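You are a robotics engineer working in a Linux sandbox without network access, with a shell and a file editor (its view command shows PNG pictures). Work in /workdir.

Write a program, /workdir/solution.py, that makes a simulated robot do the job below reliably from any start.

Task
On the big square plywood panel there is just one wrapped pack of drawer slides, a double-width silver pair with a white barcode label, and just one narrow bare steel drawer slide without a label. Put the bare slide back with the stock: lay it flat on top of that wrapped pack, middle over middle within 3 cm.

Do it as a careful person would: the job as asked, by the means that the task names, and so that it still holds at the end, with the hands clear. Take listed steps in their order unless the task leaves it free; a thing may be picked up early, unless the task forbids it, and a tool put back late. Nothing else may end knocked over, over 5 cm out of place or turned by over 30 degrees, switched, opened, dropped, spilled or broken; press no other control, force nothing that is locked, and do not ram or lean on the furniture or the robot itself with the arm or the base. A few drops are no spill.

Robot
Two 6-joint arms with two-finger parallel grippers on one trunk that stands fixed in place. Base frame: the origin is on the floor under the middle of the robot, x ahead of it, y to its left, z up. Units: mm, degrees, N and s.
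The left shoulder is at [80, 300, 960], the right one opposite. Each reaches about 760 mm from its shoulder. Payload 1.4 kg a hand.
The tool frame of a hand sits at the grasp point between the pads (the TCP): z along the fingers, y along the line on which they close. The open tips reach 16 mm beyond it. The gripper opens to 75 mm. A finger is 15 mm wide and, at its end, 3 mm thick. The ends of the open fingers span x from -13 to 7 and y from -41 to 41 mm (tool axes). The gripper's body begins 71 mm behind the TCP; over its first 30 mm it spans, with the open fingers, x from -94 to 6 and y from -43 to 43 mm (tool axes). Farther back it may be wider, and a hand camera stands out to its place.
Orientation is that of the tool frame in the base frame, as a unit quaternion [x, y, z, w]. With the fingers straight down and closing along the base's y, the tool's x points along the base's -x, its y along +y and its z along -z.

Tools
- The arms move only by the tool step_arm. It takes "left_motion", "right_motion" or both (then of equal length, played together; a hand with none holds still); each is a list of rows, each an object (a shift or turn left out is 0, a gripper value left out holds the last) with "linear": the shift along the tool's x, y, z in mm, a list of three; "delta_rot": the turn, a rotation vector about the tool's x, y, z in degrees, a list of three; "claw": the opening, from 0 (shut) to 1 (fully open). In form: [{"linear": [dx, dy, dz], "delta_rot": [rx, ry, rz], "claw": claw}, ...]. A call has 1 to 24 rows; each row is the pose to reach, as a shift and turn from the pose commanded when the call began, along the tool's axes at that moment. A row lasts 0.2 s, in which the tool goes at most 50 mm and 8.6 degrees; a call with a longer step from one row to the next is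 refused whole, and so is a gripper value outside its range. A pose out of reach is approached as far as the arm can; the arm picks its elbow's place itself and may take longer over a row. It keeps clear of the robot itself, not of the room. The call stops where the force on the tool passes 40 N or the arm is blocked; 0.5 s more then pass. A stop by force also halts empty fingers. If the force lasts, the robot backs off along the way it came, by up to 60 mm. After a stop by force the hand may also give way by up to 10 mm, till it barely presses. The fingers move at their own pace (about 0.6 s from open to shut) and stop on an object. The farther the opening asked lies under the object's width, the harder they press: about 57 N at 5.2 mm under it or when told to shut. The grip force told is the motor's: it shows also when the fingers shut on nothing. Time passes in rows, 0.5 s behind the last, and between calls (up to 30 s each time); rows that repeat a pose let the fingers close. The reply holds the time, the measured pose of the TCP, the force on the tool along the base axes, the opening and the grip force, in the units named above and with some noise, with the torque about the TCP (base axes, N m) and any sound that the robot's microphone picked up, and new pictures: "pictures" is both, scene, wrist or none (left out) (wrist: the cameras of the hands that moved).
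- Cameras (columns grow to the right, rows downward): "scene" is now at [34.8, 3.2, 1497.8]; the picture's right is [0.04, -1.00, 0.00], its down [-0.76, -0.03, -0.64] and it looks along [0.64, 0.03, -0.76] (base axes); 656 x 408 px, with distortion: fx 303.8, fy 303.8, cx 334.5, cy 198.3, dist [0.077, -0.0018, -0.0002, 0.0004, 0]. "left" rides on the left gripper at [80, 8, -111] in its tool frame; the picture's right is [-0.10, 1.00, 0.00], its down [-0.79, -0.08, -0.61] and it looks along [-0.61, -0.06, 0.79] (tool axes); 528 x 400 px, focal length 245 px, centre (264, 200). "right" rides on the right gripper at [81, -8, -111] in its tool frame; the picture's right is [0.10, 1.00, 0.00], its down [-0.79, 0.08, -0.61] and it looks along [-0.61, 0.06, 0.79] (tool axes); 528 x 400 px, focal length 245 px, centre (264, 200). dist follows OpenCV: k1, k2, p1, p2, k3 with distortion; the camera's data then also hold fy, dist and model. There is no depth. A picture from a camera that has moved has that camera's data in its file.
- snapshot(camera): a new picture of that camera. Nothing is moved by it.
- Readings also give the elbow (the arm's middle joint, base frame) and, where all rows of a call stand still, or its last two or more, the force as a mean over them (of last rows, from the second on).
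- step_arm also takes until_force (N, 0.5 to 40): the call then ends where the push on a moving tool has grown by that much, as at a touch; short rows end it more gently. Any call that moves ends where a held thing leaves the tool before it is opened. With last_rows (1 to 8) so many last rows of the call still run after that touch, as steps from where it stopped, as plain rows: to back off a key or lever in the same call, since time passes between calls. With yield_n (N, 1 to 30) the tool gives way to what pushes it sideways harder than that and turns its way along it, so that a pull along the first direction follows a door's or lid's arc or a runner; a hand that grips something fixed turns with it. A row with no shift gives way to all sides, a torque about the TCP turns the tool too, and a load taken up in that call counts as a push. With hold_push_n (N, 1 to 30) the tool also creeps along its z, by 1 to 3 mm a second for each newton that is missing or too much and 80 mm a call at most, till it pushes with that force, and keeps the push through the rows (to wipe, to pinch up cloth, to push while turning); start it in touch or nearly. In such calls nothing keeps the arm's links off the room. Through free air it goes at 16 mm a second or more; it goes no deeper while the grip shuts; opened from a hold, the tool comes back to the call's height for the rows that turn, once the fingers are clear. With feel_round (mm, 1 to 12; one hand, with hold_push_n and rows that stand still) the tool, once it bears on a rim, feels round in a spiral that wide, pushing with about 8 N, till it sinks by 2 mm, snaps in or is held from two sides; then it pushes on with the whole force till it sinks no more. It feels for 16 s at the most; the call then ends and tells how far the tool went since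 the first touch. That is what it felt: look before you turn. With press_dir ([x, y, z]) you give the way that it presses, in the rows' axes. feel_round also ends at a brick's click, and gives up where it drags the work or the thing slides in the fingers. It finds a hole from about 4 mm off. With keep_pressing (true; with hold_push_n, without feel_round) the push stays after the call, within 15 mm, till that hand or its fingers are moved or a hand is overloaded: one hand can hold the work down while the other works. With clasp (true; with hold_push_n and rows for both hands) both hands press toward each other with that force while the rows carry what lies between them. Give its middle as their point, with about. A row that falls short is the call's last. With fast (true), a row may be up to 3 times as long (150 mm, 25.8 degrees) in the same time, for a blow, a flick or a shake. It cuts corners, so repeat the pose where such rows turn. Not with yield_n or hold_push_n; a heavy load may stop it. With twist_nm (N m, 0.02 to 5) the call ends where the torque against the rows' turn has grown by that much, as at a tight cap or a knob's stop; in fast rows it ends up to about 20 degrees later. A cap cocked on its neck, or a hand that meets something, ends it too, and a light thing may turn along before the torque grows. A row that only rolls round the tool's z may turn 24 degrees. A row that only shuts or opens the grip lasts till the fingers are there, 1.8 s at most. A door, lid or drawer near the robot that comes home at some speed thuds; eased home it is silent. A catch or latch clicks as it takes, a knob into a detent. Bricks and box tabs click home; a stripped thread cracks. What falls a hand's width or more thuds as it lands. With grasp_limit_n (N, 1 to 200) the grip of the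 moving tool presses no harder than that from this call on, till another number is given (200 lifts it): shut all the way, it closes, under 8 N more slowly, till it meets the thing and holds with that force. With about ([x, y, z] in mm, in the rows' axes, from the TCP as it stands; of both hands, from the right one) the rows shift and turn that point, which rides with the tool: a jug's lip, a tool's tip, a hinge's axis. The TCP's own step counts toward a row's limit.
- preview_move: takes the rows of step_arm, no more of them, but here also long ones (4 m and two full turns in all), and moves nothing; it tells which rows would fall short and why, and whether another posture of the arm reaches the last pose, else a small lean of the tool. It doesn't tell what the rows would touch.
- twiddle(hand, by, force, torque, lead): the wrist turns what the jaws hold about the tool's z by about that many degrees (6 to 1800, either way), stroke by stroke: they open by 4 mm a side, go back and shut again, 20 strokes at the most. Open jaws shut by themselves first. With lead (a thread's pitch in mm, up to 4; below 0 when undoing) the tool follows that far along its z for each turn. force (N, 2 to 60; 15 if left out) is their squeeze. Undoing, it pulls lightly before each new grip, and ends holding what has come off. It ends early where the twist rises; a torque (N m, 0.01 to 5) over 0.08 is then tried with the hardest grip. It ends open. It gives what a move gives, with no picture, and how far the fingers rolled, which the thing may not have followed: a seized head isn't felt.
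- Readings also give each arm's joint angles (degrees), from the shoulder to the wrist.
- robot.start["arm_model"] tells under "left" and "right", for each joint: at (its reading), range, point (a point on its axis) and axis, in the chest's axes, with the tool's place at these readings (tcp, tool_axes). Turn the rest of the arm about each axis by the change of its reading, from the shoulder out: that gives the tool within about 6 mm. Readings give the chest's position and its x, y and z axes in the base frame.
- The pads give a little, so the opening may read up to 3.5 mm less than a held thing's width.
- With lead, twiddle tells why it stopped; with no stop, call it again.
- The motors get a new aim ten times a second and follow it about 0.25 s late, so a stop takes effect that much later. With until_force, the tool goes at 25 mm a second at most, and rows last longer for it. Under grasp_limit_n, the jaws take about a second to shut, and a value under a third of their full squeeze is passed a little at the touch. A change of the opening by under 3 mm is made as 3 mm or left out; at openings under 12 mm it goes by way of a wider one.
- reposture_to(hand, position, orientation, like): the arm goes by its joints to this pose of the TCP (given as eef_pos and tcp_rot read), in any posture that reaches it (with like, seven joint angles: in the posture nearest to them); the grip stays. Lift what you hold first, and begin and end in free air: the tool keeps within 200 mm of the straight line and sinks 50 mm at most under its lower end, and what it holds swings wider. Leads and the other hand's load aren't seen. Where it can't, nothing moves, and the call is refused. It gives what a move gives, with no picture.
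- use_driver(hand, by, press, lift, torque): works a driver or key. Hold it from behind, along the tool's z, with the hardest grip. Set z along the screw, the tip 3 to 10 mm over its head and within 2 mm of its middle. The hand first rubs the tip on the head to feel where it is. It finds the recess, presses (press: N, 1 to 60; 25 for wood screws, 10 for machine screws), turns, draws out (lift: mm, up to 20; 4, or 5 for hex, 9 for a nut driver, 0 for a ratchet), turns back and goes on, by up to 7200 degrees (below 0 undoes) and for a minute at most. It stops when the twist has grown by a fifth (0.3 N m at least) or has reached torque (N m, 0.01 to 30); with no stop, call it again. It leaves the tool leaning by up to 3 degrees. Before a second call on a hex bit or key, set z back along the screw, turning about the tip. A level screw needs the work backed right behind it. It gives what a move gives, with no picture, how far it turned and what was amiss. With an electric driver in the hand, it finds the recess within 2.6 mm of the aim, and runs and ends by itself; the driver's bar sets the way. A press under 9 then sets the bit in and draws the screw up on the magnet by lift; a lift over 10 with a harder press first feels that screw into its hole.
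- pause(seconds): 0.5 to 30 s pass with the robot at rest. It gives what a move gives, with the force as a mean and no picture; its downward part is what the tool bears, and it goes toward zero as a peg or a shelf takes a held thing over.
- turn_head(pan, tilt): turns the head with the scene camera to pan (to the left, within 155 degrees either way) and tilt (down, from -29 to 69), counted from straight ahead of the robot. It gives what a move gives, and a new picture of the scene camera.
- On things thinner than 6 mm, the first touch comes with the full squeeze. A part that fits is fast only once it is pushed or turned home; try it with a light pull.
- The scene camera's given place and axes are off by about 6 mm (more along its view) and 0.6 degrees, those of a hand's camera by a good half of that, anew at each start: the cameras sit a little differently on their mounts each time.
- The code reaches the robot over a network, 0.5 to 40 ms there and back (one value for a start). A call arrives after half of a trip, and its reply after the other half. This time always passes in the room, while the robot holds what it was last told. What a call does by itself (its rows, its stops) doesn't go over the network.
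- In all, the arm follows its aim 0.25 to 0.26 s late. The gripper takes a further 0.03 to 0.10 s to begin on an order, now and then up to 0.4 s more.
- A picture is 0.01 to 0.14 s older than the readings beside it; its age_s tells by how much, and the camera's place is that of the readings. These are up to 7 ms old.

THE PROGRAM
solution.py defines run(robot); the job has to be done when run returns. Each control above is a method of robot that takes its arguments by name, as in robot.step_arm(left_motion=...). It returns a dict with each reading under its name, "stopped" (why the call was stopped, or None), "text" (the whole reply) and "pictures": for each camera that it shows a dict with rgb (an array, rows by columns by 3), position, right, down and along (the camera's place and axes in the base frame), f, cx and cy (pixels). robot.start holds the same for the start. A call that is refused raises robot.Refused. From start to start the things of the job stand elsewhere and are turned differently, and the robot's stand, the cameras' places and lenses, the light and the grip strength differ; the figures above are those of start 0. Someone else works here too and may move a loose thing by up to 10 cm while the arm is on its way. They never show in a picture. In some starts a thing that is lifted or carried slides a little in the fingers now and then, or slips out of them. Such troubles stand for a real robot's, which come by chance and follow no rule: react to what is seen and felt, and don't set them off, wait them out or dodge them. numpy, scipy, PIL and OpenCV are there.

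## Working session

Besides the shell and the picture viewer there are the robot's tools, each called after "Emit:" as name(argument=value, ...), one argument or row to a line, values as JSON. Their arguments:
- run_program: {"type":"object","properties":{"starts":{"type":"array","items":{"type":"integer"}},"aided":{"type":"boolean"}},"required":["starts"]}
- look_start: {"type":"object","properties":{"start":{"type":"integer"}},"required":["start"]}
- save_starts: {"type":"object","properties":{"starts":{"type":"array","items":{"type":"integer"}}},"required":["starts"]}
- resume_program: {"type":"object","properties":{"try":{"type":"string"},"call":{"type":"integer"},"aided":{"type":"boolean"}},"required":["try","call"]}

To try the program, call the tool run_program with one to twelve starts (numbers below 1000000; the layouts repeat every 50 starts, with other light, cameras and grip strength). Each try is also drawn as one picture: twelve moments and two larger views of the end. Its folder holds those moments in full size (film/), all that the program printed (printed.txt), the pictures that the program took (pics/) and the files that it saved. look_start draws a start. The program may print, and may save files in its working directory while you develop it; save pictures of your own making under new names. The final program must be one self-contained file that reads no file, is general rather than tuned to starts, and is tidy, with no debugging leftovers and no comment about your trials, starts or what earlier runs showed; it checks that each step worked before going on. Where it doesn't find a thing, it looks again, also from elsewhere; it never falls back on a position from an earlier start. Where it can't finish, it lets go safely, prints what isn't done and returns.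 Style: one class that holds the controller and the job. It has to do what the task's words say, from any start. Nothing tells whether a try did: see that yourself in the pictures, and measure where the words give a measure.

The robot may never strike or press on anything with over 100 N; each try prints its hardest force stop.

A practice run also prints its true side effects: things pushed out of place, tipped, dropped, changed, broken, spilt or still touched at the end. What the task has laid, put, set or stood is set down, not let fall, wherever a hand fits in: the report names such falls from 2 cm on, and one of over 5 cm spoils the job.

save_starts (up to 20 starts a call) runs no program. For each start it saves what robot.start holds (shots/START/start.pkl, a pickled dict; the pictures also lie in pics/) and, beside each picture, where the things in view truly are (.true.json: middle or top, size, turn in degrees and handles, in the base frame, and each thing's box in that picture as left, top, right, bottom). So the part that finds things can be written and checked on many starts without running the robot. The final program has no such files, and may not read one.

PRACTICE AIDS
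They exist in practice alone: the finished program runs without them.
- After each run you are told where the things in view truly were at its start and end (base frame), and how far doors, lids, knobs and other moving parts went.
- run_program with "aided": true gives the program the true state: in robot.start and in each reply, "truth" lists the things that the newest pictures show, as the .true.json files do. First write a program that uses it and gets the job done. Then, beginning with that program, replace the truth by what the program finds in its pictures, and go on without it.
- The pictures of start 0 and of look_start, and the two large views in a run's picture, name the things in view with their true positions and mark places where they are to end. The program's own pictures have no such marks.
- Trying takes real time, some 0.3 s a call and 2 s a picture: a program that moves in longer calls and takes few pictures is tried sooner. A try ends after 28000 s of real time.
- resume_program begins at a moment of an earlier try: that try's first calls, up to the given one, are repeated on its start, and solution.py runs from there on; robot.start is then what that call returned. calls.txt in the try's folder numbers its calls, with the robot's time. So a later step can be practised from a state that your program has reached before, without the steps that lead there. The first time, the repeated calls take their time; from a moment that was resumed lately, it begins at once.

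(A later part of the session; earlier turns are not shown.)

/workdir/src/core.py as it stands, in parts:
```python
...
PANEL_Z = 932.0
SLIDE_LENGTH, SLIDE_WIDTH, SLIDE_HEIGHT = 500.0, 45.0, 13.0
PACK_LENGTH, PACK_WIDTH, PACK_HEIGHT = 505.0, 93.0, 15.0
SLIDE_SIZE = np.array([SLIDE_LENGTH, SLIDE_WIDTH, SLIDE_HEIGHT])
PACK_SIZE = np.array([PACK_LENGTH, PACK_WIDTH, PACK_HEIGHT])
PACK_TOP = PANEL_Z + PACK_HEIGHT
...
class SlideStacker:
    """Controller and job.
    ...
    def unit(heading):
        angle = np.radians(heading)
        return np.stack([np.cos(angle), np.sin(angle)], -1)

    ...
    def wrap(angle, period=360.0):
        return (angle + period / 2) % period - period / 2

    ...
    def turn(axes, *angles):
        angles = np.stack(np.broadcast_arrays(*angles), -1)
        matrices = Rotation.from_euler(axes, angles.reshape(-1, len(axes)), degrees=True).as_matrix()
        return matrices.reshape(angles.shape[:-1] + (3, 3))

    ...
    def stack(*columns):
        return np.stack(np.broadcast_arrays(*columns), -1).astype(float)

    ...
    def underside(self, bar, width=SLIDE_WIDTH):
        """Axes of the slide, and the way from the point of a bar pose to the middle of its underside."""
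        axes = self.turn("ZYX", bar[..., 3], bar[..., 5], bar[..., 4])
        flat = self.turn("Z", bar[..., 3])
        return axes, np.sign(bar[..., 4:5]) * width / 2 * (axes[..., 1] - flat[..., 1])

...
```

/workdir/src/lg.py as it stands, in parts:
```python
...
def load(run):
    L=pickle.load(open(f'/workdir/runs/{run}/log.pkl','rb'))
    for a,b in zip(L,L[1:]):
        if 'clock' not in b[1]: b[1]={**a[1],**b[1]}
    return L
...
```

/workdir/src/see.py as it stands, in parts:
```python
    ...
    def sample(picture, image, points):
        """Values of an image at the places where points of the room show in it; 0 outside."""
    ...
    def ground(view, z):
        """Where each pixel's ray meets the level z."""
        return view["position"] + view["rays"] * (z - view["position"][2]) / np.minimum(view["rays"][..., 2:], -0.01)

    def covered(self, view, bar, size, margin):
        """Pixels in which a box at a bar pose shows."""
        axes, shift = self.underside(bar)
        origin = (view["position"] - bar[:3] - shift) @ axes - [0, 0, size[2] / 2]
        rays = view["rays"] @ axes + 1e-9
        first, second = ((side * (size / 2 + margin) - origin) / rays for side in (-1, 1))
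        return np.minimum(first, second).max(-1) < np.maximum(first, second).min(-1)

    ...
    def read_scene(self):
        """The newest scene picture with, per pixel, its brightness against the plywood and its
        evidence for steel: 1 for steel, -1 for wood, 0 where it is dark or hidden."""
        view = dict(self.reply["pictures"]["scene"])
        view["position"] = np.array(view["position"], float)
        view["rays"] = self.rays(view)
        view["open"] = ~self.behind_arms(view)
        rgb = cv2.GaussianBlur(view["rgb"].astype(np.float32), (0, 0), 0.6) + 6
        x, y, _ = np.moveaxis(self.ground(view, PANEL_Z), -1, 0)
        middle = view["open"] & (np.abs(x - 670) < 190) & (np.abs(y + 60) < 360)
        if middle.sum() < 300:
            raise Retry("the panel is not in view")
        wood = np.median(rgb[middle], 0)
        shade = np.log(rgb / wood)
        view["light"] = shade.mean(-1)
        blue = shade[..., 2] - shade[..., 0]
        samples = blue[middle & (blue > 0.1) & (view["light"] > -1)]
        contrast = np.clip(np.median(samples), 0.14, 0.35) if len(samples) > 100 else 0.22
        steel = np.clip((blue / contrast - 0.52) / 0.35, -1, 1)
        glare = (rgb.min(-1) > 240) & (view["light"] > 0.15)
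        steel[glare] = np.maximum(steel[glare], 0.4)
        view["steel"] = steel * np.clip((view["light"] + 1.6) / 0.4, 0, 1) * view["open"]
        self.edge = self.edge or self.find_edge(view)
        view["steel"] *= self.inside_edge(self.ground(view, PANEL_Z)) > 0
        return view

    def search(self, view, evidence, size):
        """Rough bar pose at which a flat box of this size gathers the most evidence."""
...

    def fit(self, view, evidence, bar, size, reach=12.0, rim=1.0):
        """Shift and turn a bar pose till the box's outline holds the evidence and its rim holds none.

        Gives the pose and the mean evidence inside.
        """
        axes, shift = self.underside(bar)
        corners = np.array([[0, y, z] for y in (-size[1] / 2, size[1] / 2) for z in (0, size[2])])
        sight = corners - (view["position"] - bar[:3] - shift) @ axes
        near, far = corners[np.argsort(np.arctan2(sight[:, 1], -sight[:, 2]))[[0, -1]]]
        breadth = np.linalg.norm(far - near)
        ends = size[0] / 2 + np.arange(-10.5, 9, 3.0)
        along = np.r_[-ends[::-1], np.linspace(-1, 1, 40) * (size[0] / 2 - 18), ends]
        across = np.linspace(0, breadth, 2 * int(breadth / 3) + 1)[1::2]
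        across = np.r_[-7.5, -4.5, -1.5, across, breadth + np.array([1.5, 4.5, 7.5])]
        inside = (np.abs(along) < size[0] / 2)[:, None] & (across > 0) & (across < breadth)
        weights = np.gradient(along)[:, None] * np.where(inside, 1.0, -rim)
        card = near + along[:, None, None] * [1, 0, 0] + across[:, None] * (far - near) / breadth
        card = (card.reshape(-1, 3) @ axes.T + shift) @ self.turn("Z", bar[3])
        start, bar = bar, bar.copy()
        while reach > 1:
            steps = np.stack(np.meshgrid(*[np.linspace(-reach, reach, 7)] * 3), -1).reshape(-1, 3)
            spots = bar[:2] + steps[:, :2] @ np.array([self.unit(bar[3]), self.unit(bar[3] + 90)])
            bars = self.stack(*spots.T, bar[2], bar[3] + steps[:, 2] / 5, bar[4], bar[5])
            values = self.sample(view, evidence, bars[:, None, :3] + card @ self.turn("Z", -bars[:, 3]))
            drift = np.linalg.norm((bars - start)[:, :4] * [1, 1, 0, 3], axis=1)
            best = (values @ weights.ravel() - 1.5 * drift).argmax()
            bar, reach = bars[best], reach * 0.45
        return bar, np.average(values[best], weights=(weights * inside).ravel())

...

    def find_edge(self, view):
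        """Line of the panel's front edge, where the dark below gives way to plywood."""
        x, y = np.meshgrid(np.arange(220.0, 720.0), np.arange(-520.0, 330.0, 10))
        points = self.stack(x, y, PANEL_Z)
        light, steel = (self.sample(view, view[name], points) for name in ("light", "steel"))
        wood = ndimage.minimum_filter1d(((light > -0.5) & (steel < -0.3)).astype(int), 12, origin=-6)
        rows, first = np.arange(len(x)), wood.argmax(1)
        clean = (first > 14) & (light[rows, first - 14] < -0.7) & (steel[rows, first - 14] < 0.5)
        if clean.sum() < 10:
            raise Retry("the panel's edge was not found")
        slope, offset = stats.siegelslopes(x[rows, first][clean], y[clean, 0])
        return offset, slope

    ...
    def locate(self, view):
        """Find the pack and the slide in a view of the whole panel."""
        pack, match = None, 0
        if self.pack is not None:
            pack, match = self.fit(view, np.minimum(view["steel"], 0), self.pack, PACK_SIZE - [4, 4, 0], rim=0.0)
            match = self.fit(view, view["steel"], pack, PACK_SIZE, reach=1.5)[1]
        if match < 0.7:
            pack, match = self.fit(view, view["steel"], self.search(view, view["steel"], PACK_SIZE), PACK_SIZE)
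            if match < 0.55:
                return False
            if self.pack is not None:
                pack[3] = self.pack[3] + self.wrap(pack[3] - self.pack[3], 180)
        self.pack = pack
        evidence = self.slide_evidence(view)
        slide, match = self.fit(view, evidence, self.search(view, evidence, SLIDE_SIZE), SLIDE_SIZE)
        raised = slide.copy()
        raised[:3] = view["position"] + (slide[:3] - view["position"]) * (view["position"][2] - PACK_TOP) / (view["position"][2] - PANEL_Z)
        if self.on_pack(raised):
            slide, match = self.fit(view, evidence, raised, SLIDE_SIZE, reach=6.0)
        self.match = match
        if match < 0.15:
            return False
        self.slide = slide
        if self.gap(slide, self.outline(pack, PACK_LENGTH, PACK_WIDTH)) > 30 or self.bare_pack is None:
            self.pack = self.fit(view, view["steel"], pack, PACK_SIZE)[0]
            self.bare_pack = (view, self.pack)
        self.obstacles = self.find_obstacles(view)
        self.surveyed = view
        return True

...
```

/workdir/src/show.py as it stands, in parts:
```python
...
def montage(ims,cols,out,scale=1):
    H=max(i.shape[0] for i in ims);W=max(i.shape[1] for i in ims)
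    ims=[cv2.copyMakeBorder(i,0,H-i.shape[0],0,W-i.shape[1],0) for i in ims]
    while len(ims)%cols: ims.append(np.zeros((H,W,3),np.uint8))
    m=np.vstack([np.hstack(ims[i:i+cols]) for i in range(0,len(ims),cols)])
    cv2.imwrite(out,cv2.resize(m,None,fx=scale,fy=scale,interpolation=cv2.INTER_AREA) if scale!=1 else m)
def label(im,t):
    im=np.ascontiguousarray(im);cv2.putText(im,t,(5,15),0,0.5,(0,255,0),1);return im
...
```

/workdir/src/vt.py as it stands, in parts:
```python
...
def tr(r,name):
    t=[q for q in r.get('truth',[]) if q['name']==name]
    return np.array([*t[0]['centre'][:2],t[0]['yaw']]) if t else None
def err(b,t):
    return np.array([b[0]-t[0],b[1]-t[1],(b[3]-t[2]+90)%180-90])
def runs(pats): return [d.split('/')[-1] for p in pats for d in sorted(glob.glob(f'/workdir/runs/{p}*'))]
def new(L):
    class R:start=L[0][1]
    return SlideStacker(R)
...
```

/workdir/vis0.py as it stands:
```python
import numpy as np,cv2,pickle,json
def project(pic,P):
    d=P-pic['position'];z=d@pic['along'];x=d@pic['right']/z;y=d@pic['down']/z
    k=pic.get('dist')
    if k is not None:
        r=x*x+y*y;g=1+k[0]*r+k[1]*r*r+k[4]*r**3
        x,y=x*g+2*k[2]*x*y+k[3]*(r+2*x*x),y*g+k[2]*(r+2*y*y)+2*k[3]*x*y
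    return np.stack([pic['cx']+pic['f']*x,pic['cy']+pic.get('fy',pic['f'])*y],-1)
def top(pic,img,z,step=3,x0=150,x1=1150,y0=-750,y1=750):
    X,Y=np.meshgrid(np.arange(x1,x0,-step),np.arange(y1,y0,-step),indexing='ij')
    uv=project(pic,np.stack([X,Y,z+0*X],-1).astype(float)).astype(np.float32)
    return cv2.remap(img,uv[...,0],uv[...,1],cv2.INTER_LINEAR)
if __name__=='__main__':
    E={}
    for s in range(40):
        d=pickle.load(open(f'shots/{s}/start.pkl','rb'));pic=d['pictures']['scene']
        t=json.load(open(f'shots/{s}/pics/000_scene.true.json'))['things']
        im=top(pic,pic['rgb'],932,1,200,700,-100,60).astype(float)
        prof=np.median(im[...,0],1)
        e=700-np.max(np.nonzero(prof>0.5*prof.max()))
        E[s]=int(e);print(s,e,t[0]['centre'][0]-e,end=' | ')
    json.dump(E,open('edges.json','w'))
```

```bash
cd /workdir/src; cat lg.py; echo -----; cat vt.py; echo -----; cat v3.py; echo -----; cat show.py; echo ----; cat summ.py
```

```text
import pickle,sys,numpy as np
sys.path.insert(0,'/workdir/src')
np.set_printoptions(precision=1,suppress=True,linewidth=200)
def load(run):
    L=pickle.load(open(f'/workdir/runs/{run}/log.pkl','rb'))
    for a,b in zip(L,L[1:]):
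        if 'clock' not in b[1]: b[1]={**a[1],**b[1]}
    return L
if __name__=='__main__':
    L=load(sys.argv[1]);h=sys.argv[2]
    for i in range(int(sys.argv[3]),int(sys.argv[4])+1):
        tag,r,x=L[i]
        t=[(q['centre'],q['yaw'],q['tilt']) for q in r.get('truth',[]) if q['name']=='drawer slide'] if r.get('pictures') else ''
        print(i,tag,r['clock'],r[h+'_eef_pos'],r[h+'_joint angles'],'F',r[h+'_force'],r[h+'_grip_width'],r['stopped'],t,[l for l in r['text'].split('\n') if 'sound' in l or 'reach' in l or 'heard' in l])
-----
import sys,glob,time,types;sys.path.insert(0,'/workdir/src');sys.path.insert(0,'/workdir')
from show import *
M=types.ModuleType('M');exec(open('/workdir/src/core.py').read()+open('/workdir/src/see.py').read()+open('/workdir/src/job.py').read(),M.__dict__)
globals().update({k:v for k,v in M.__dict__.items() if not k.startswith('__')})
def tr(r,name):
    t=[q for q in r.get('truth',[]) if q['name']==name]
    return np.array([*t[0]['centre'][:2],t[0]['yaw']]) if t else None
def err(b,t):
    return np.array([b[0]-t[0],b[1]-t[1],(b[3]-t[2]+90)%180-90])
def runs(pats): return [d.split('/')[-1] for p in pats for d in sorted(glob.glob(f'/workdir/runs/{p}*'))]
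def new(L):
    class R:start=L[0][1]
    return SlideStacker(R)
if __name__=='__main__':
  for run in runs(sys.argv[1:]):
    L=load(run);j=new(L);out=run[4:]
    for i,(tag,r,x) in enumerate(L):
        j.reply=r
        if tag=='survey':
            t0=time.time();v=j.read_scene();ok=j.locate(v)
            es,ep=err(j.slide,tr(r,'drawer slide')),err(j.pack,tr(r,'wrapped drawer slide pack'))
            out+=f" | {'' if ok else 'FAIL '}{'ON' if j.slide[2]>940 else 'S'}{(es-ep).round().astype(int)} m{j.match:.2f}"+(f" P{ep.round().astype(int)} e{j.edge[0]:.0f} o{len(j.obstacles)}" if out.count('|')==0 else '')
        elif tag=='hover' and x['grip'][3]:
            out+=f" h:{j.disturbed(j.read_scene())} w{j.beside_slide(x['grip'],x['bar'])}/{j.match:.2f}"
    print(out.replace('[ ','[').replace('  ',' '))
-----
from vt import *
from vis0 import top,project
ims=[]
for a in sys.argv[1:]:
    run,tag,k=(a.split(':')+['survey','0'][len(a.split(':'))-1:])[:3]
    L=load(run);j=new(L);n=-1
    for t,r,x in L:
        j.reply=r
        if t==tag: n+=1
        if t=='survey' or (t==tag and n==int(k)):
            v=j.read_scene()
            if t=='survey': ok=j.locate(v)
        if t==tag and n==int(k): break
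    E=j.slide_evidence(v) if j.pack is not None else v['steel']
    print(a,ok,j.pack,j.slide,getattr(j,'match',None),tr(r,'drawer slide'),tr(r,'wrapped drawer slide pack'))
    rgb=v['rgb'][...,::-1].copy();rgb[~v['open'],0]//=2
    for b,sz in((j.slide,SLIDE_SIZE),(j.pack,PACK_SIZE)):
        if b is not None:
            m=j.covered(v,b,sz,0).astype(np.uint8);rgb[(cv2.dilate(m,np.ones((3,3)))-m)>0]=(0,0,255)
    ims+=[label(rgb[40:300,60:600],a),cv2.applyColorMap(((E+1)*127).astype(np.uint8),cv2.COLORMAP_TURBO)[40:300,60:600]]
montage(ims,2 if len(ims)<7 else 4,'/workdir/pics/m.png',1.5 if len(ims)<7 else 0.9)
-----
import sys;sys.path.insert(0,'/workdir/src')
from lg import *
import cv2
def montage(ims,cols,out,scale=1):
    H=max(i.shape[0] for i in ims);W=max(i.shape[1] for i in ims)
    ims=[cv2.copyMakeBorder(i,0,H-i.shape[0],0,W-i.shape[1],0) for i in ims]
    while len(ims)%cols: ims.append(np.zeros((H,W,3),np.uint8))
    m=np.vstack([np.hstack(ims[i:i+cols]) for i in range(0,len(ims),cols)])
    cv2.imwrite(out,cv2.resize(m,None,fx=scale,fy=scale,interpolation=cv2.INTER_AREA) if scale!=1 else m)
def label(im,t):
    im=np.ascontiguousarray(im);cv2.putText(im,t,(5,15),0,0.5,(0,255,0),1);return im
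if __name__=='__main__':
    cam,tags,cols=sys.argv[1],sys.argv[2].split(','),int(sys.argv[3]);ims=[]
    for run in sys.argv[4:]:
        L=load(run)
        for t in tags:
            e=[e for e in L if e[0]==t and e[1].get('pictures')]
            if not e: continue
            tag,r,x=e[-1]
            im=r['pictures'][x['grip'][0] if cam=='wrist' else 'scene']['rgb'][...,::-1]
            if cam=='scene': im=im[40:300,100:560]
            ims.append(label(im,f'{run} {tag}'))
    montage(ims,cols,'/workdir/pics/m.png')
----
import sys,glob,re;sys.path.insert(0,'/workdir/src')
for d in sorted(glob.glob(f'/workdir/runs/{sys.argv[1]}_*'),key=lambda d:int(d.split('start')[-1])):
    print('==',d.split('/')[-1],' | '.join(open(d+'/printed.txt').read().strip().split('\n'))[:int(sys.argv[2]) if len(sys.argv)>2 else 600])
```

```bash
cd /workdir/src; cat > v4.py <<'EOF'
from vt import *
ims=[]
for run in runs(sys.argv[1:]):
    L=load(run)
    sv=[r for t,r,x in L if t=='survey']
    a,b=sv[0],sv[-1]
    j=new(L)
    ts,tp=tr(b,'drawer slide'),tr(b,'wrapped drawer slide pack')
    if ts is None or np.linalg.norm(ts[:2]-tp[:2])>60: continue
    u,w=np.meshgrid(np.arange(-290,290,1.0),np.arange(-75,75,1.0))
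    out=[]
    for r in (a,b):
        pic=r['pictures']['scene']
        P=tp[:2]+u[...,None]*j.unit(tp[2])+w[...,None]*j.unit(tp[2]+90)
        P=j.stack(P[...,0],P[...,1],950)
        out.append(np.dstack([j.sample(pic,pic['rgb'][...,c].astype(np.float32),P) for c in (2,1,0)]).astype(np.uint8))
    ims.append(label(np.hstack(out),run+str((ts-tp).round())))
montage(ims[:10],1,'/workdir/pics/m.png',1)
EOF
python v4.py 013
```

```text
(no output)
```

View /workdir/pics/m.png

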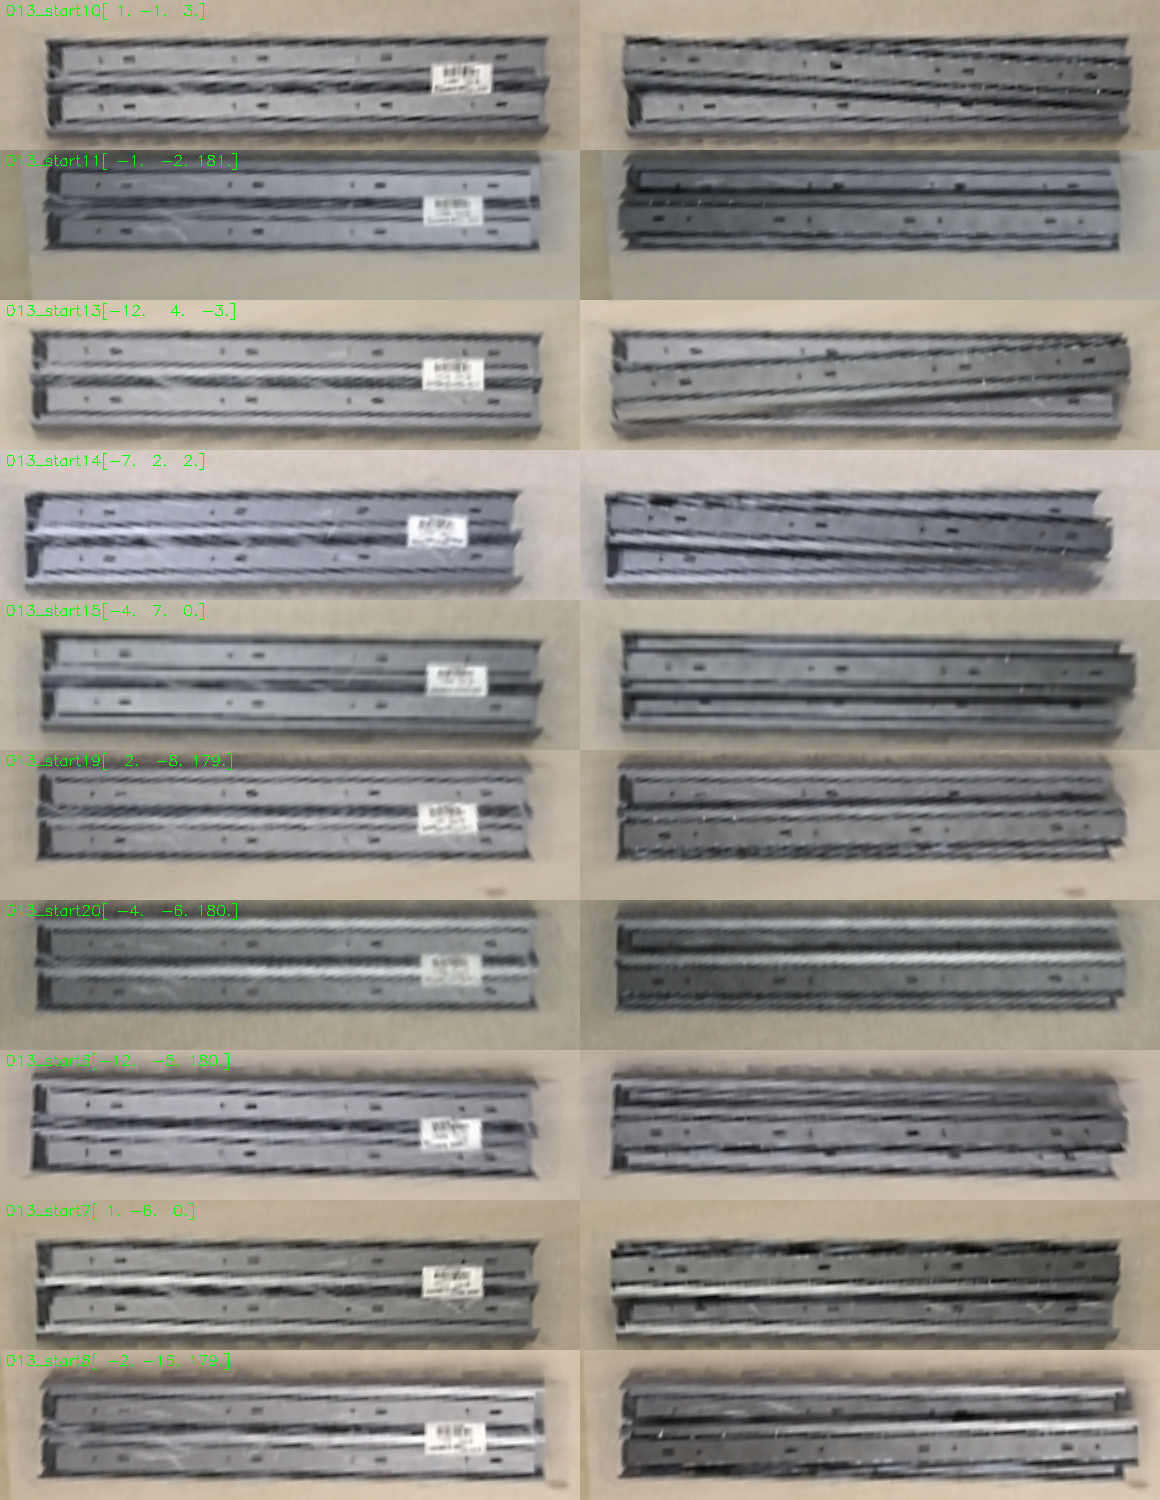

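```bash
cd /workdir/src; nproc; cat > c1.py <<'EOF'
from vt import *
import pickle
from multiprocessing import Pool
def one(run):
    L=load(run);j=new(L);out=[]
    first=None
    for t,r,x in L:
        j.reply=r
        if t in('survey','set') and r.get('pictures') and 'scene' in r['pictures']:
            ts,tp=tr(r,'drawer slide'),tr(r,'wrapped drawer slide pack')
            if ts is None or tp is None: continue
            v=j.read_scene()
            if np.linalg.norm(ts[:2]-tp[:2])>60 and t=='survey':
                j.locate(v);ep=err(j.pack,tp);slide0=(v,j.slide.copy())
            elif np.linalg.norm(ts[:2]-tp[:2])<60 and j.pack is not None:
                out.append(dict(run=run,tag=t,view=v,bare=j.bare_pack,slide0=slide0,pack=j.pack.copy(),ts=ts,tp=tp,edge=j.edge,x=x))
    return out
with Pool(4) as p: R=sum(p.map(one,runs(['009','010','011','012','013'])),[])
pickle.dump(R,open('/tmp/onpack.pkl','wb'));print(len(R),[ (r['run'],r['tag']) for r in R])
EOF
time python c1.py
```

```text
2
45 [('009_start1', 'set'), ('009_start1', 'survey'), ('009_start3', 'set'), ('009_start3', 'survey'), ('010_start12', 'set'), ('010_start12', 'survey'), ('010_start16', 'set'), ('010_start16', 'survey'), ('010_start2', 'set'), ('010_start2', 'survey'), ('010_start25', 'survey'), ('011_start0', 'survey'), ('011_start25', 'survey'), ('011_start30', 'set'), ('011_start30', 'survey'), ('011_start34', 'set'), ('011_start34', 'survey'), ('011_start4', 'set'), ('011_start4', 'survey'), ('011_start5', 'set'), ('011_start5', 'survey'), ('012_start0', 'survey'), ('012_start3', 'survey'), ('013_start10', 'set'), ('013_start10', 'survey'), ('013_start11', 'set'), ('013_start11', 'survey'), ('013_start13', 'set'), ('013_start13', 'survey'), ('013_start14', 'set'), ('013_start14', 'survey'),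 ('013_start15', 'set'), ('013_start15', 'survey'), ('013_start19', 'set'), ('013_start19', 'survey'), ('013_start20', 'set'), ('013_start20', 'survey'), ('013_start6', 'set'), ('013_start6', 'survey'), ('013_start7', 'set'), ('013_start7', 'survey'), ('013_start8', 'set'), ('013_start8', 'survey'), ('013_start9', 'set'), ('013_start9', 'survey')]
real	1m22.189s
user	2m19.276s
sys	0m15.437s
```

```bash
cd /workdir/src; cat > c2.py <<'EOF'
from vt import *
import pickle
R=pickle.load(open('/tmp/onpack.pkl','rb'))
j=SlideStacker.__new__(SlideStacker)
ims=[]
for r in R:
    if r['tag']!=sys.argv[1]: continue
    v=r['view'];b,pose=r['bare']
    u,w=np.meshgrid(np.arange(-290,290,1.5),np.arange(-80,80,1.5))
    h=pose[3]
    if j.unit(h+90)@(pose[:2]-v['position'][:2])>0: h+=180
    P=pose[:2]+u[...,None]*j.unit(h)+w[...,None]*j.unit(h+90)
    P=j.stack(P[...,0],P[...,1],PACK_TOP+SLIDE_HEIGHT-2)
    I=j.sample(v,v['light'],P);B=j.sample(b,b['light'],P)
    D=v['light']-b['light']
    H=D-cv2.GaussianBlur(D,(0,0),1.2)
    H=cv2.GaussianBlur(np.abs(H),(0,0),0.7)
    rgb=np.dstack([j.sample(v,v['rgb'][...,c].astype(np.float32),P) for c in (2,1,0)]).astype(np.uint8)
    g=lambda a,lo,hi:cv2.cvtColor((np.clip((a-lo)/(hi-lo),0,1)*255).astype(np.uint8),cv2.COLOR_GRAY2BGR)
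    row=[rgb,g(I-B,-0.7,0.7),g(j.sample(v,H,P),0,0.12)]
    c=pose[:2]+r['ts'][:2]-r['tp'][:2];a=r['ts'][2]-r['tp'][2]+pose[3]
    for im in row[1:]:
        for s in(-1,1):
          for e in(-1,1):
            q=c+e*250*j.unit(a)+s*22.5*j.unit(a+90)-pose[:2]
            cv2.circle(im,(int((q@j.unit(h)+290)/1.5),int((q@j.unit(h+90)+80)/1.5)),2,(0,0,255),-1)
    ims.append(label(np.hstack(row),r['run']))
k=int(sys.argv[2])
montage(ims[k:k+13],1,'/workdir/pics/m.png',1.15)
EOF
python c2.py survey 0
```

```text
(no output)
```

View /workdir/pics/m.png

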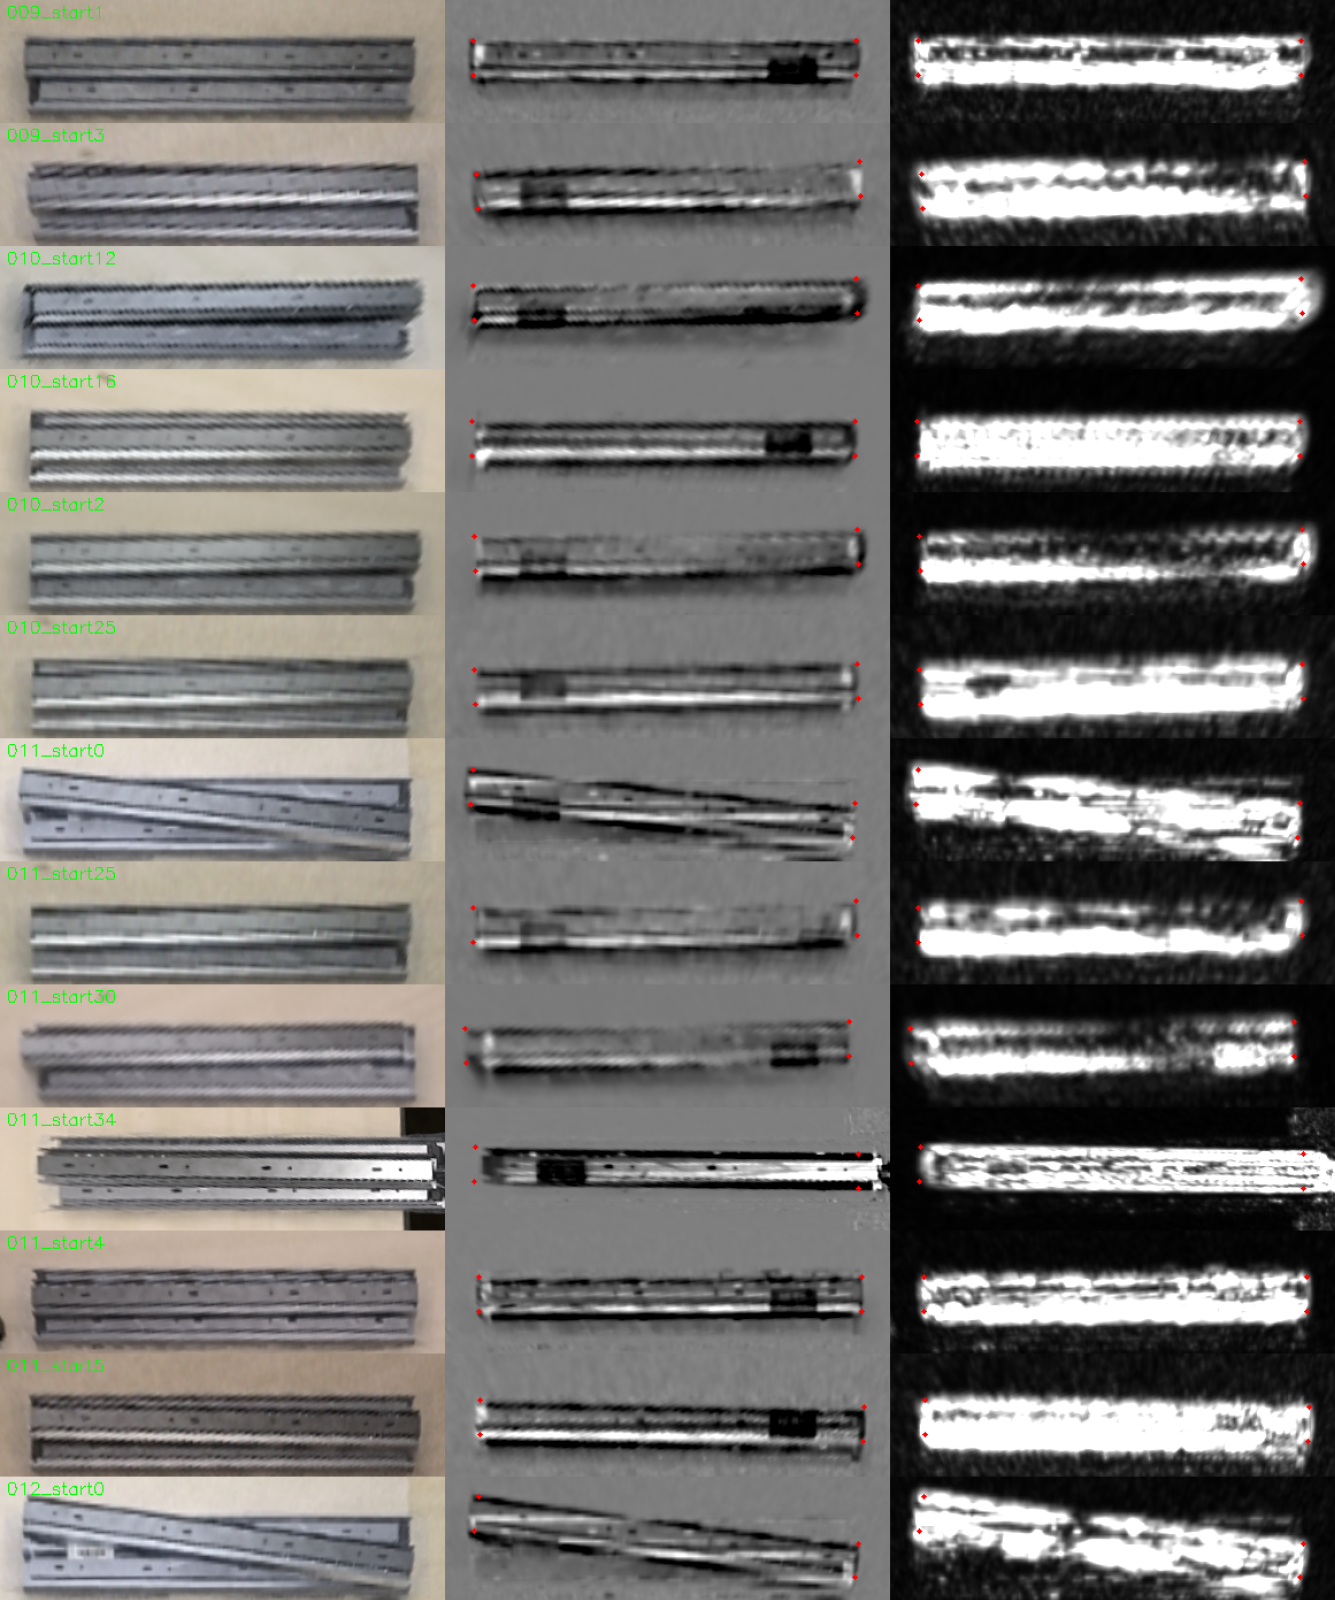

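```bash
cd /workdir/src; python - <<'EOF'
s=open('see.py').read()
a=s.index('    def fit(self');b=s.index('    def find_edge')
new='''    def refine(self, bar, card, score, reach):
        """Shift and turn a bar pose, coarse to fine, till the points of a card that rides with it score best."""
        start = bar
        for _ in range(9):
            steps = np.stack(np.meshgrid(*[np.linspace(-reach, reach, 5)] * 3), -1).reshape(-1, 3)
            spots = bar[:2] + steps[:, :2] @ np.array([self.unit(bar[3]), self.unit(bar[3] + 90)])
            bars = self.stack(*spots.T, bar[2], bar[3] + steps[:, 2] / 5, bar[4], bar[5])
            drift = np.linalg.norm((bars - start)[:, :4] * [1, 1, 0, 3], axis=1)
            best = (score(bars[:, None, :3] + card @ self.turn("Z", -bars[:, 3])) - 6e-5 * drift).argmax()
            bar = bars[best]
            if np.abs(steps[best]).max() < reach:
                reach *= 0.4
            if reach < 0.6:
                break
        return bar

    def fit(self, view, evidence, bar, size, reach=12.0):
        """The bar pose at which a box's outline holds the evidence and its rim holds none, and the mean inside."""
        axes, shift = self.underside(bar)
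        corners = np.array([[0, y, z] for y in (-size[1] / 2, size[1] / 2) for z in (0, size[2])])
        sight = corners - (view["position"] - bar[:3] - shift) @ axes
        near, far = corners[np.argsort(np.arctan2(sight[:, 1], -sight[:, 2]))[[0, -1]]]
        breadth = np.linalg.norm(far - near)
        ends = size[0] / 2 + np.arange(-19.5, 18, 3.0)
        along = np.r_[-ends[::-1], np.linspace(-1, 1, 40) * (size[0] / 2 - 27), ends]
        across = np.linspace(0, breadth, 2 * int(breadth / 3) + 1)[1::2]
        across = np.r_[-7.5, -4.5, -1.5, across, breadth + np.array([1.5, 4.5, 7.5])]
        inside = ((np.abs(along) < size[0] / 2)[:, None] & (across > 0) & (across < breadth)).ravel()
        area = np.repeat(np.gradient(along), len(across))
        weights = area * np.where(inside, 1.0, -1.0) / area[inside].sum()
        card = near + along[:, None, None] * [1, 0, 0] + across[:, None] * (far - near) / breadth
        card = (card.reshape(-1, 3) @ axes.T + shift) @ self.turn("Z", bar[3])
        bar = self.refine(bar, card, lambda points: self.sample(view, evidence, points) @ weights, reach)
        return bar, self.sample(view, evidence, bar[:3] + card @ self.turn("Z", -bar[3])) @ (weights * inside)

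    def follow_pack(self, view, bar):
        """The pose near a bar pose at which the pack looks most as it did when bare, and the share that does."""
        before, pose = self.bare_pack
        card = self.stack(np.linspace(-265, 265, 60)[:, None], np.arange(-58, 59, 3.0), PACK_HEIGHT - 3).reshape(-1, 3)
        detail = self.sample(before, before["detail"], pose[:3] + card @ self.turn("Z", -pose[3]))
        shown = self.sample(view, view["open"].astype(float), bar[:3] + card @ self.turn("Z", -bar[3])) > 0.9
        shown &= np.abs(detail) > 0.04
        if shown.sum() < 30:
            return bar, 0.0
        card, detail = card[shown], detail[shown]

        def likeness(points):
            return np.exp(-((self.sample(view, view["detail"], points) - detail) / 0.04) ** 2).mean(-1)

        bar = self.refine(bar, card, likeness, 5.0)
        return bar, likeness(bar[:3] + card @ self.turn("Z", -bar[3]))

    def slide_evidence(self, view):
        """Evidence for the slide: steel beside the pack and, on the pack, detail that it did not show when bare."""
        evidence = view["steel"].copy()
        on_pack = self.covered(view, self.pack, PACK_SIZE, 2.0)
        evidence[on_pack] = -0.5
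        if self.bare_pack is not None:
            before, pose = self.bare_pack
            points = (self.ground(view, PACK_TOP - 3) - self.pack[:3]) @ self.turn("Z", self.pack[3] - pose[3])
            change = np.abs(view["detail"] - self.sample(before, before["detail"], points + pose[:3]))
            change = cv2.GaussianBlur(change, (0, 0), 0.7)[on_pack]
            level = max(0.03, 0.5 * np.quantile(change[view["open"][on_pack]], 0.75))
            evidence[on_pack] = np.clip(2 * (change / level - 1), -0.6, 1)
        return evidence * view["open"]

'''
s=s[:a]+new+s[b:]
s=s.replace('''        blue = shade[..., 2] - shade[..., 0]
''','''        view["detail"] = view["light"] - cv2.GaussianBlur(view["light"], (0, 0), 1.5)
        blue = shade[..., 2] - shade[..., 0]
''')
a=s.index('        pack, match = None, 0');b=s.index('        evidence = self.slide_evidence(view)')
s=s[:a]+'''        pack, likeness = self.follow_pack(view, self.pack) if self.bare_pack else (None, 0.0)
        if likeness < 0.3:
            pack, match = self.fit(view, view["steel"], self.search(view, view["steel"], PACK_SIZE), PACK_SIZE)
            if match < 0.55:
                return False
            if self.bare_pack:
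                pack[3] = self.pack[3] + self.wrap(pack[3] - self.pack[3], 180)
                pack = self.follow_pack(view, pack)[0]
        self.pack = pack
'''+s[b:]
s=s.replace('''            self.pack = self.fit(view, view["steel"], pack, PACK_SIZE)[0]
''','')
open('see.py','w').write(s)
EOF
cat > c3.py <<'EOF'
from vt import *
import pickle
R=pickle.load(open('/tmp/onpack.pkl','rb'))
j=SlideStacker.__new__(SlideStacker)
ims=[]
for r in R:
    if r['tag']!=sys.argv[1]: continue
    v=r['view'];b,pose=r['bare']
    for q in (v,b): q['detail']=q['light']-cv2.GaussianBlur(q['light'],(0,0),1.5)
    j.edge=r['edge'];pose=j.fit(b,b['steel'],pose,PACK_SIZE)[0]
    j.bare_pack=(b,pose);t0=time.time()
    j.pack,lk=j.follow_pack(v,pose)
    E=j.slide_evidence(v)
    if r['tag']=='set':
        s0=r['x']['bar'].copy();s0[:2]=j.pack[:2];s0[4]=r['x']['read'][4]
    else:
        s0=j.search(v,E,SLIDE_SIZE)
        s0[:3] = v["position"] + (s0[:3] - v["position"]) * (v["position"][2] - PACK_TOP) / (v["position"][2] - PANEL_Z)
    s,m=j.fit(v,E,s0,SLIDE_SIZE)
    ax,sh=j.underside(s);c=s[:3]+sh+ax[:,2]*6.5
    e=c[:2]-j.pack[:2]-(r['ts']-r['tp'])[:2]
    print(r['run'],'like %.2f'%lk,'moved',(j.pack-pose)[[0,1,3]],'packerr',err(pose,r['tp']),'m %.2f'%m,'true',(r['ts']-r['tp'])[:2],'err along/across',np.array([e@j.unit(s[3]),e@j.unit(s[3]+90)*np.sign(j.unit(s[3]+90)[0])]),'yaw %.1f'%j.wrap(s[3]-j.pack[3]-r['ts'][2]+r['tp'][2],180),'roll %.0f'%s[4],'%.1fs'%(time.time()-t0))
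    rgb=v['rgb'][...,::-1].copy();rgb[~v['open'],0]//=2
    Ec=cv2.applyColorMap(((E+1)*127).astype(np.uint8),cv2.COLORMAP_TURBO)
    m=j.covered(v,s,SLIDE_SIZE,0).astype(np.uint8);Ec[(cv2.dilate(m,np.ones((3,3)))-m)>0]=(255,255,255)
    ys,xs=np.nonzero(m);cy,cx=int(ys.mean()),int(xs.mean());sl=np.s_[max(cy-60,0):cy+60,cx-130:cx+130]
    ims+=[label(rgb[sl],r['run']),Ec[sl]]
montage(ims,6,'/workdir/pics/m.png',1.1)
EOF
python c3.py survey; python c3.py set
```

```text
009_start1 like 0.49 moved [0. 0. 0.] packerr [17.5  5.5 -0.4] m 0.60 true [ 4. -4.] err along/across [-5.6  0.5] yaw 0.1 roll 0 0.6s
009_start3 like 0.42 moved [-0.1  0.4  0. ] packerr [14.7 -3.8  0.3] m 0.59 true [-1.  1.] err along/across [-1.6 -1.8] yaw 1.2 roll 0 0.7s
010_start12 like 0.48 moved [ 0.3 -0.2 -0.1] packerr [-0.2  4.4 -0.2] m 0.58 true [ 7. -8.] err along/across [-3.1 -4.4] yaw 1.1 roll 0 0.6s
010_start16 like 0.39 moved [-0.4  0.1  0.1] packerr [-0.7 -7.5 -0.7] m 0.84 true [-11.  -2.] err along/across [0.6 0.6] yaw -0.6 roll 0 0.8s
010_start2 like 0.57 moved [ 0.   0.  -0.1] packerr [ 4.4 -2.9 -0.8] m 0.52 true [ 4. -2.] err along/across [ 3.9 -4.2] yaw 0.4 roll 0 0.7s
010_start25 like 0.38 moved [0. 0. 0.] packerr [-12.9   0.6  -0. ] m 0.76 true [-10.  -1.] err along/across [ 3.8 -1.9] yaw -0.2 roll 0 0.7s
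011_start0 like 0.39 moved [0. 0. 0.] packerr [ 7.   1.  -1.5] m 0.69 true [-6. -6.] err along/across [-7.9  1.3] yaw -0.4 roll 0 0.7s
011_start25 like 0.50 moved [0. 0. 0.] packerr [-13.1   1.1  -0.2] m 0.57 true [ 1. -3.] err along/across [ 0.  -6.2] yaw 1.6 roll 0 0.6s
011_start30 like 0.57 moved [ 0.   0.  -0.1] packerr [  5.4 -16.9  -0. ] m 0.60 true [  9. -10.] err along/across [-0.9 -3.1] yaw -0.8 roll 0 0.7s
011_start34 like 0.50 moved [0. 0. 0.] packerr [20.2  6.7  0.3] m 0.68 true [1. 1.] err along/across [-23.6  -1.7] yaw 0.2 roll 0 0.8s
011_start4 like 0.43 moved [0. 0. 0.] packerr [-2.7 -4.4 -0.4] m 0.67 true [-3.  4.] err along/across [-5.  -3.7] yaw -0.1 roll 0 0.6s
011_start5 like 0.35 moved [0. 0. 0.] packerr [8.5 6.6 0.9] m 0.79 true [-9.  3.] err along/across [-4.4 -3.1] yaw -0.4 roll 0 0.7s
012_start0 like 0.44 moved [ 0.   0.  -0.1] packerr [ 7.1  0.  -1.6] m 0.67 true [ 1. -1.] err along/across [-2.4  1. ] yaw -0.9 roll 0 0.8s
012_start3 like 0.48 moved [ 0.   0.  -0.1] packerr [15.2 -6.5  0.4] m 0.65 true [  7. -11.] err along/across [-1.4 -1.8] yaw -0.9 roll 0 0.8s
013_start10 like 0.46 moved [0. 0. 0.] packerr [-2.9  7.2 -0.6] m 0.64 true [ 1. -1.] err along/across [ 0.1 -1. ] yaw 0.0 roll 0 0.7s
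013_start11 like 0.51 moved [0. 0. 0.] packerr [-13.1  -1.4   0. ] m 0.67 true [-1. -2.] err along/across [ 3.3 -2.5] yaw -0.8 roll 0 0.6s
013_start13 like 0.46 moved [0. 0. 0.] packerr [ 4.5 -3.5  0.3] m 0.75 true [-12.   4.] err along/across [-4.  -1.8] yaw -0.9 roll 0 0.6s
013_start14 like 0.41 moved [0. 0. 0.] packerr [ -7.3 -13.8  -0.2] m 0.71 true [-7.  2.] err along/across [2.7 1.6] yaw -0.2 roll 0 0.6s
013_start15 like 0.42 moved [0. 0. 0.] packerr [0.  2.  0.8] m 0.63 true [-4.  7.] err along/across [-3.  -2.1] yaw 0.1 roll 0 0.6s
013_start19 like 0.44 moved [0. 0. 0.] packerr [-5.2  4.  -0.1] m 0.66 true [ 2. -8.] err along/across [ 1.4 -1.2] yaw 0.0 roll 0 0.6s
013_start20 like 0.44 moved [ 0.1 -0.4  0. ] packerr [-3.4  3.  -0.2] m 0.68 true [-4. -6.] err along/across [-3.  -0.1] yaw -0.0 roll 0 0.6s
013_start6 like 0.38 moved [0. 0. 0.] packerr [9.8 6.1 0.6] m 0.82 true [-12.  -5.] err along/across [5.3 0.3] yaw -0.4 roll 0 0.7s
013_start7 like 0.36 moved [0. 0. 0.] packerr [-2.7 -1.8  0.4] m 0.60 true [ 1. -6.] err along/across [ 0.9 -2.5] yaw -0.8 roll 0 0.7s
013_start8 like 0.40 moved [-0.   0.4 -0.1] packerr [15.8  0.4  0.3] m 0.62 true [ -2. -16.] err along/across [ 3.5 -1.5] yaw 0.1 roll 0 0.6s
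013_start9 like 0.44 moved [0. 0. 0.] packerr [-1.7 -3.   0.1] m 0.79 true [-7.  0.] err along/across [ 0.1 -0.4] yaw -0.1 roll 0 0.5s
009_start1 like 0.44 moved [ 0.4 -0.4  0.1] packerr [17.5  5.5 -0.4] m 0.24 true [ 0. -4.] err along/across [ 5.3 -5.4] yaw -0.3 roll -31 0.3s
009_start3 like 0.31 moved [-0.4 -0.1 -0.2] packerr [14.7 -3.8  0.3] m 0.30 true [-22.  -3.] err along/across [-3.2 -4.7] yaw 1.4 roll -68 0.3s
010_start12 like 0.29 moved [0. 0. 0.] packerr [-0.2  4.4 -0.2] m 0.32 true [-8.  3.] err along/across [19.  -1.3] yaw 1.2 roll 66 0.3s
010_start16 like 0.24 moved [ 0.4 -0.7 -0. ] packerr [-0.7 -7.5 -0.7] m 0.33 true [-36.   5.] err along/across [  5.3 -16. ] yaw -1.6 roll 70 0.3s
010_start2 like 0.40 moved [-0.3  0.7  0.2] packerr [ 4.4 -2.9 -0.8] m 0.34 true [-16.   1.] err along/across [5.4 5.6] yaw 1.5 roll 62 0.3s
011_start30 like 0.44 moved [0. 0. 0.] packerr [  5.4 -16.9  -0. ] m 0.28 true [  0. -14.] err along/across [0.9 0.2] yaw -0.9 roll 45 0.4s
011_start34 like 0.56 moved [0. 0. 0.] packerr [20.2  6.7  0.3] m 0.29 true [  1. -12.] err along/across [-20.9   0.3] yaw -0.8 roll 46 0.3s
011_start4 like 0.42 moved [0. 0. 0.] packerr [-2.7 -4.4 -0.4] m 0.31 true [-6.  3.] err along/across [-6.  -4.1] yaw -1.6 roll 25 0.3s
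011_start5 like 0.38 moved [0. 0. 0.] packerr [8.5 6.6 0.9] m 0.29 true [-14.   1.] err along/across [ 9.5 -8.3] yaw 2.0 roll 26 0.3s
013_start10 like 0.37 moved [-0.1 -2.8  0. ] packerr [-2.9  7.2 -0.6] m 0.32 true [-3. -2.] err along/across [11.7 -1.8] yaw -1.0 roll -24 0.4s
013_start11 like 0.43 moved [0. 0. 0.] packerr [-13.1  -1.4   0. ] m 0.46 true [-1. -2.] err along/across [-2.6 -4.1] yaw -0.3 roll 5 0.3s
013_start13 like 0.39 moved [-1.  -0.2 -0.3] packerr [ 4.5 -3.5  0.3] m 0.25 true [-20.   2.] err along/across [-11.1   6.1] yaw 0.6 roll 34 0.3s
013_start14 like 0.39 moved [ 0.3 -0.5 -0.2] packerr [ -7.3 -13.8  -0.2] m 0.27 true [-8.  2.] err along/across [ 4.5 -1.4] yaw 0.7 roll 26 0.4s
013_start15 like 0.42 moved [ 0.4 -1.4  0.1] packerr [0.  2.  0.8] m 0.24 true [-11.   6.] err along/across [7.  3.5] yaw -0.5 roll -35 0.4s
013_start19 like 0.38 moved [ 0.1 -0.4  0. ] packerr [-5.2  4.  -0.1] m 0.35 true [ 1. -9.] err along/across [ 3.6 -3.4] yaw 1.1 roll 17 0.3s
013_start20 like 0.39 moved [ 0.1 -0.4  0. ] packerr [-3.4  3.  -0.2] m 0.27 true [-4. -6.] err along/across [11.7 -3.2] yaw 0.3 roll 27 0.3s
013_start6 like 0.29 moved [0.3 0.6 0.2] packerr [9.8 6.1 0.6] m 0.36 true [-14.  -5.] err along/across [-9.7 -2.9] yaw -1.2 roll 15 0.3s
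013_start7 like 0.33 moved [0. 0. 0.] packerr [-2.7 -1.8  0.4] m 0.33 true [-3. -7.] err along/across [ 5.2 -5.4] yaw -0.3 roll 29 0.4s
013_start8 like 0.33 moved [ 0.1 -1.4 -0.1] packerr [15.8  0.4  0.3] m 0.30 true [ -3. -17.] err along/across [ 5.6 -5.5] yaw 0.6 roll 27 0.3s
013_start9 like 0.33 moved [ 0.1 -0.9  0. ] packerr [-1.7 -3.   0.1] m 0.36 true [-14.  -1.] err along/across [-1.1 -1.1] yaw 0.4 roll 28 0.3s
```

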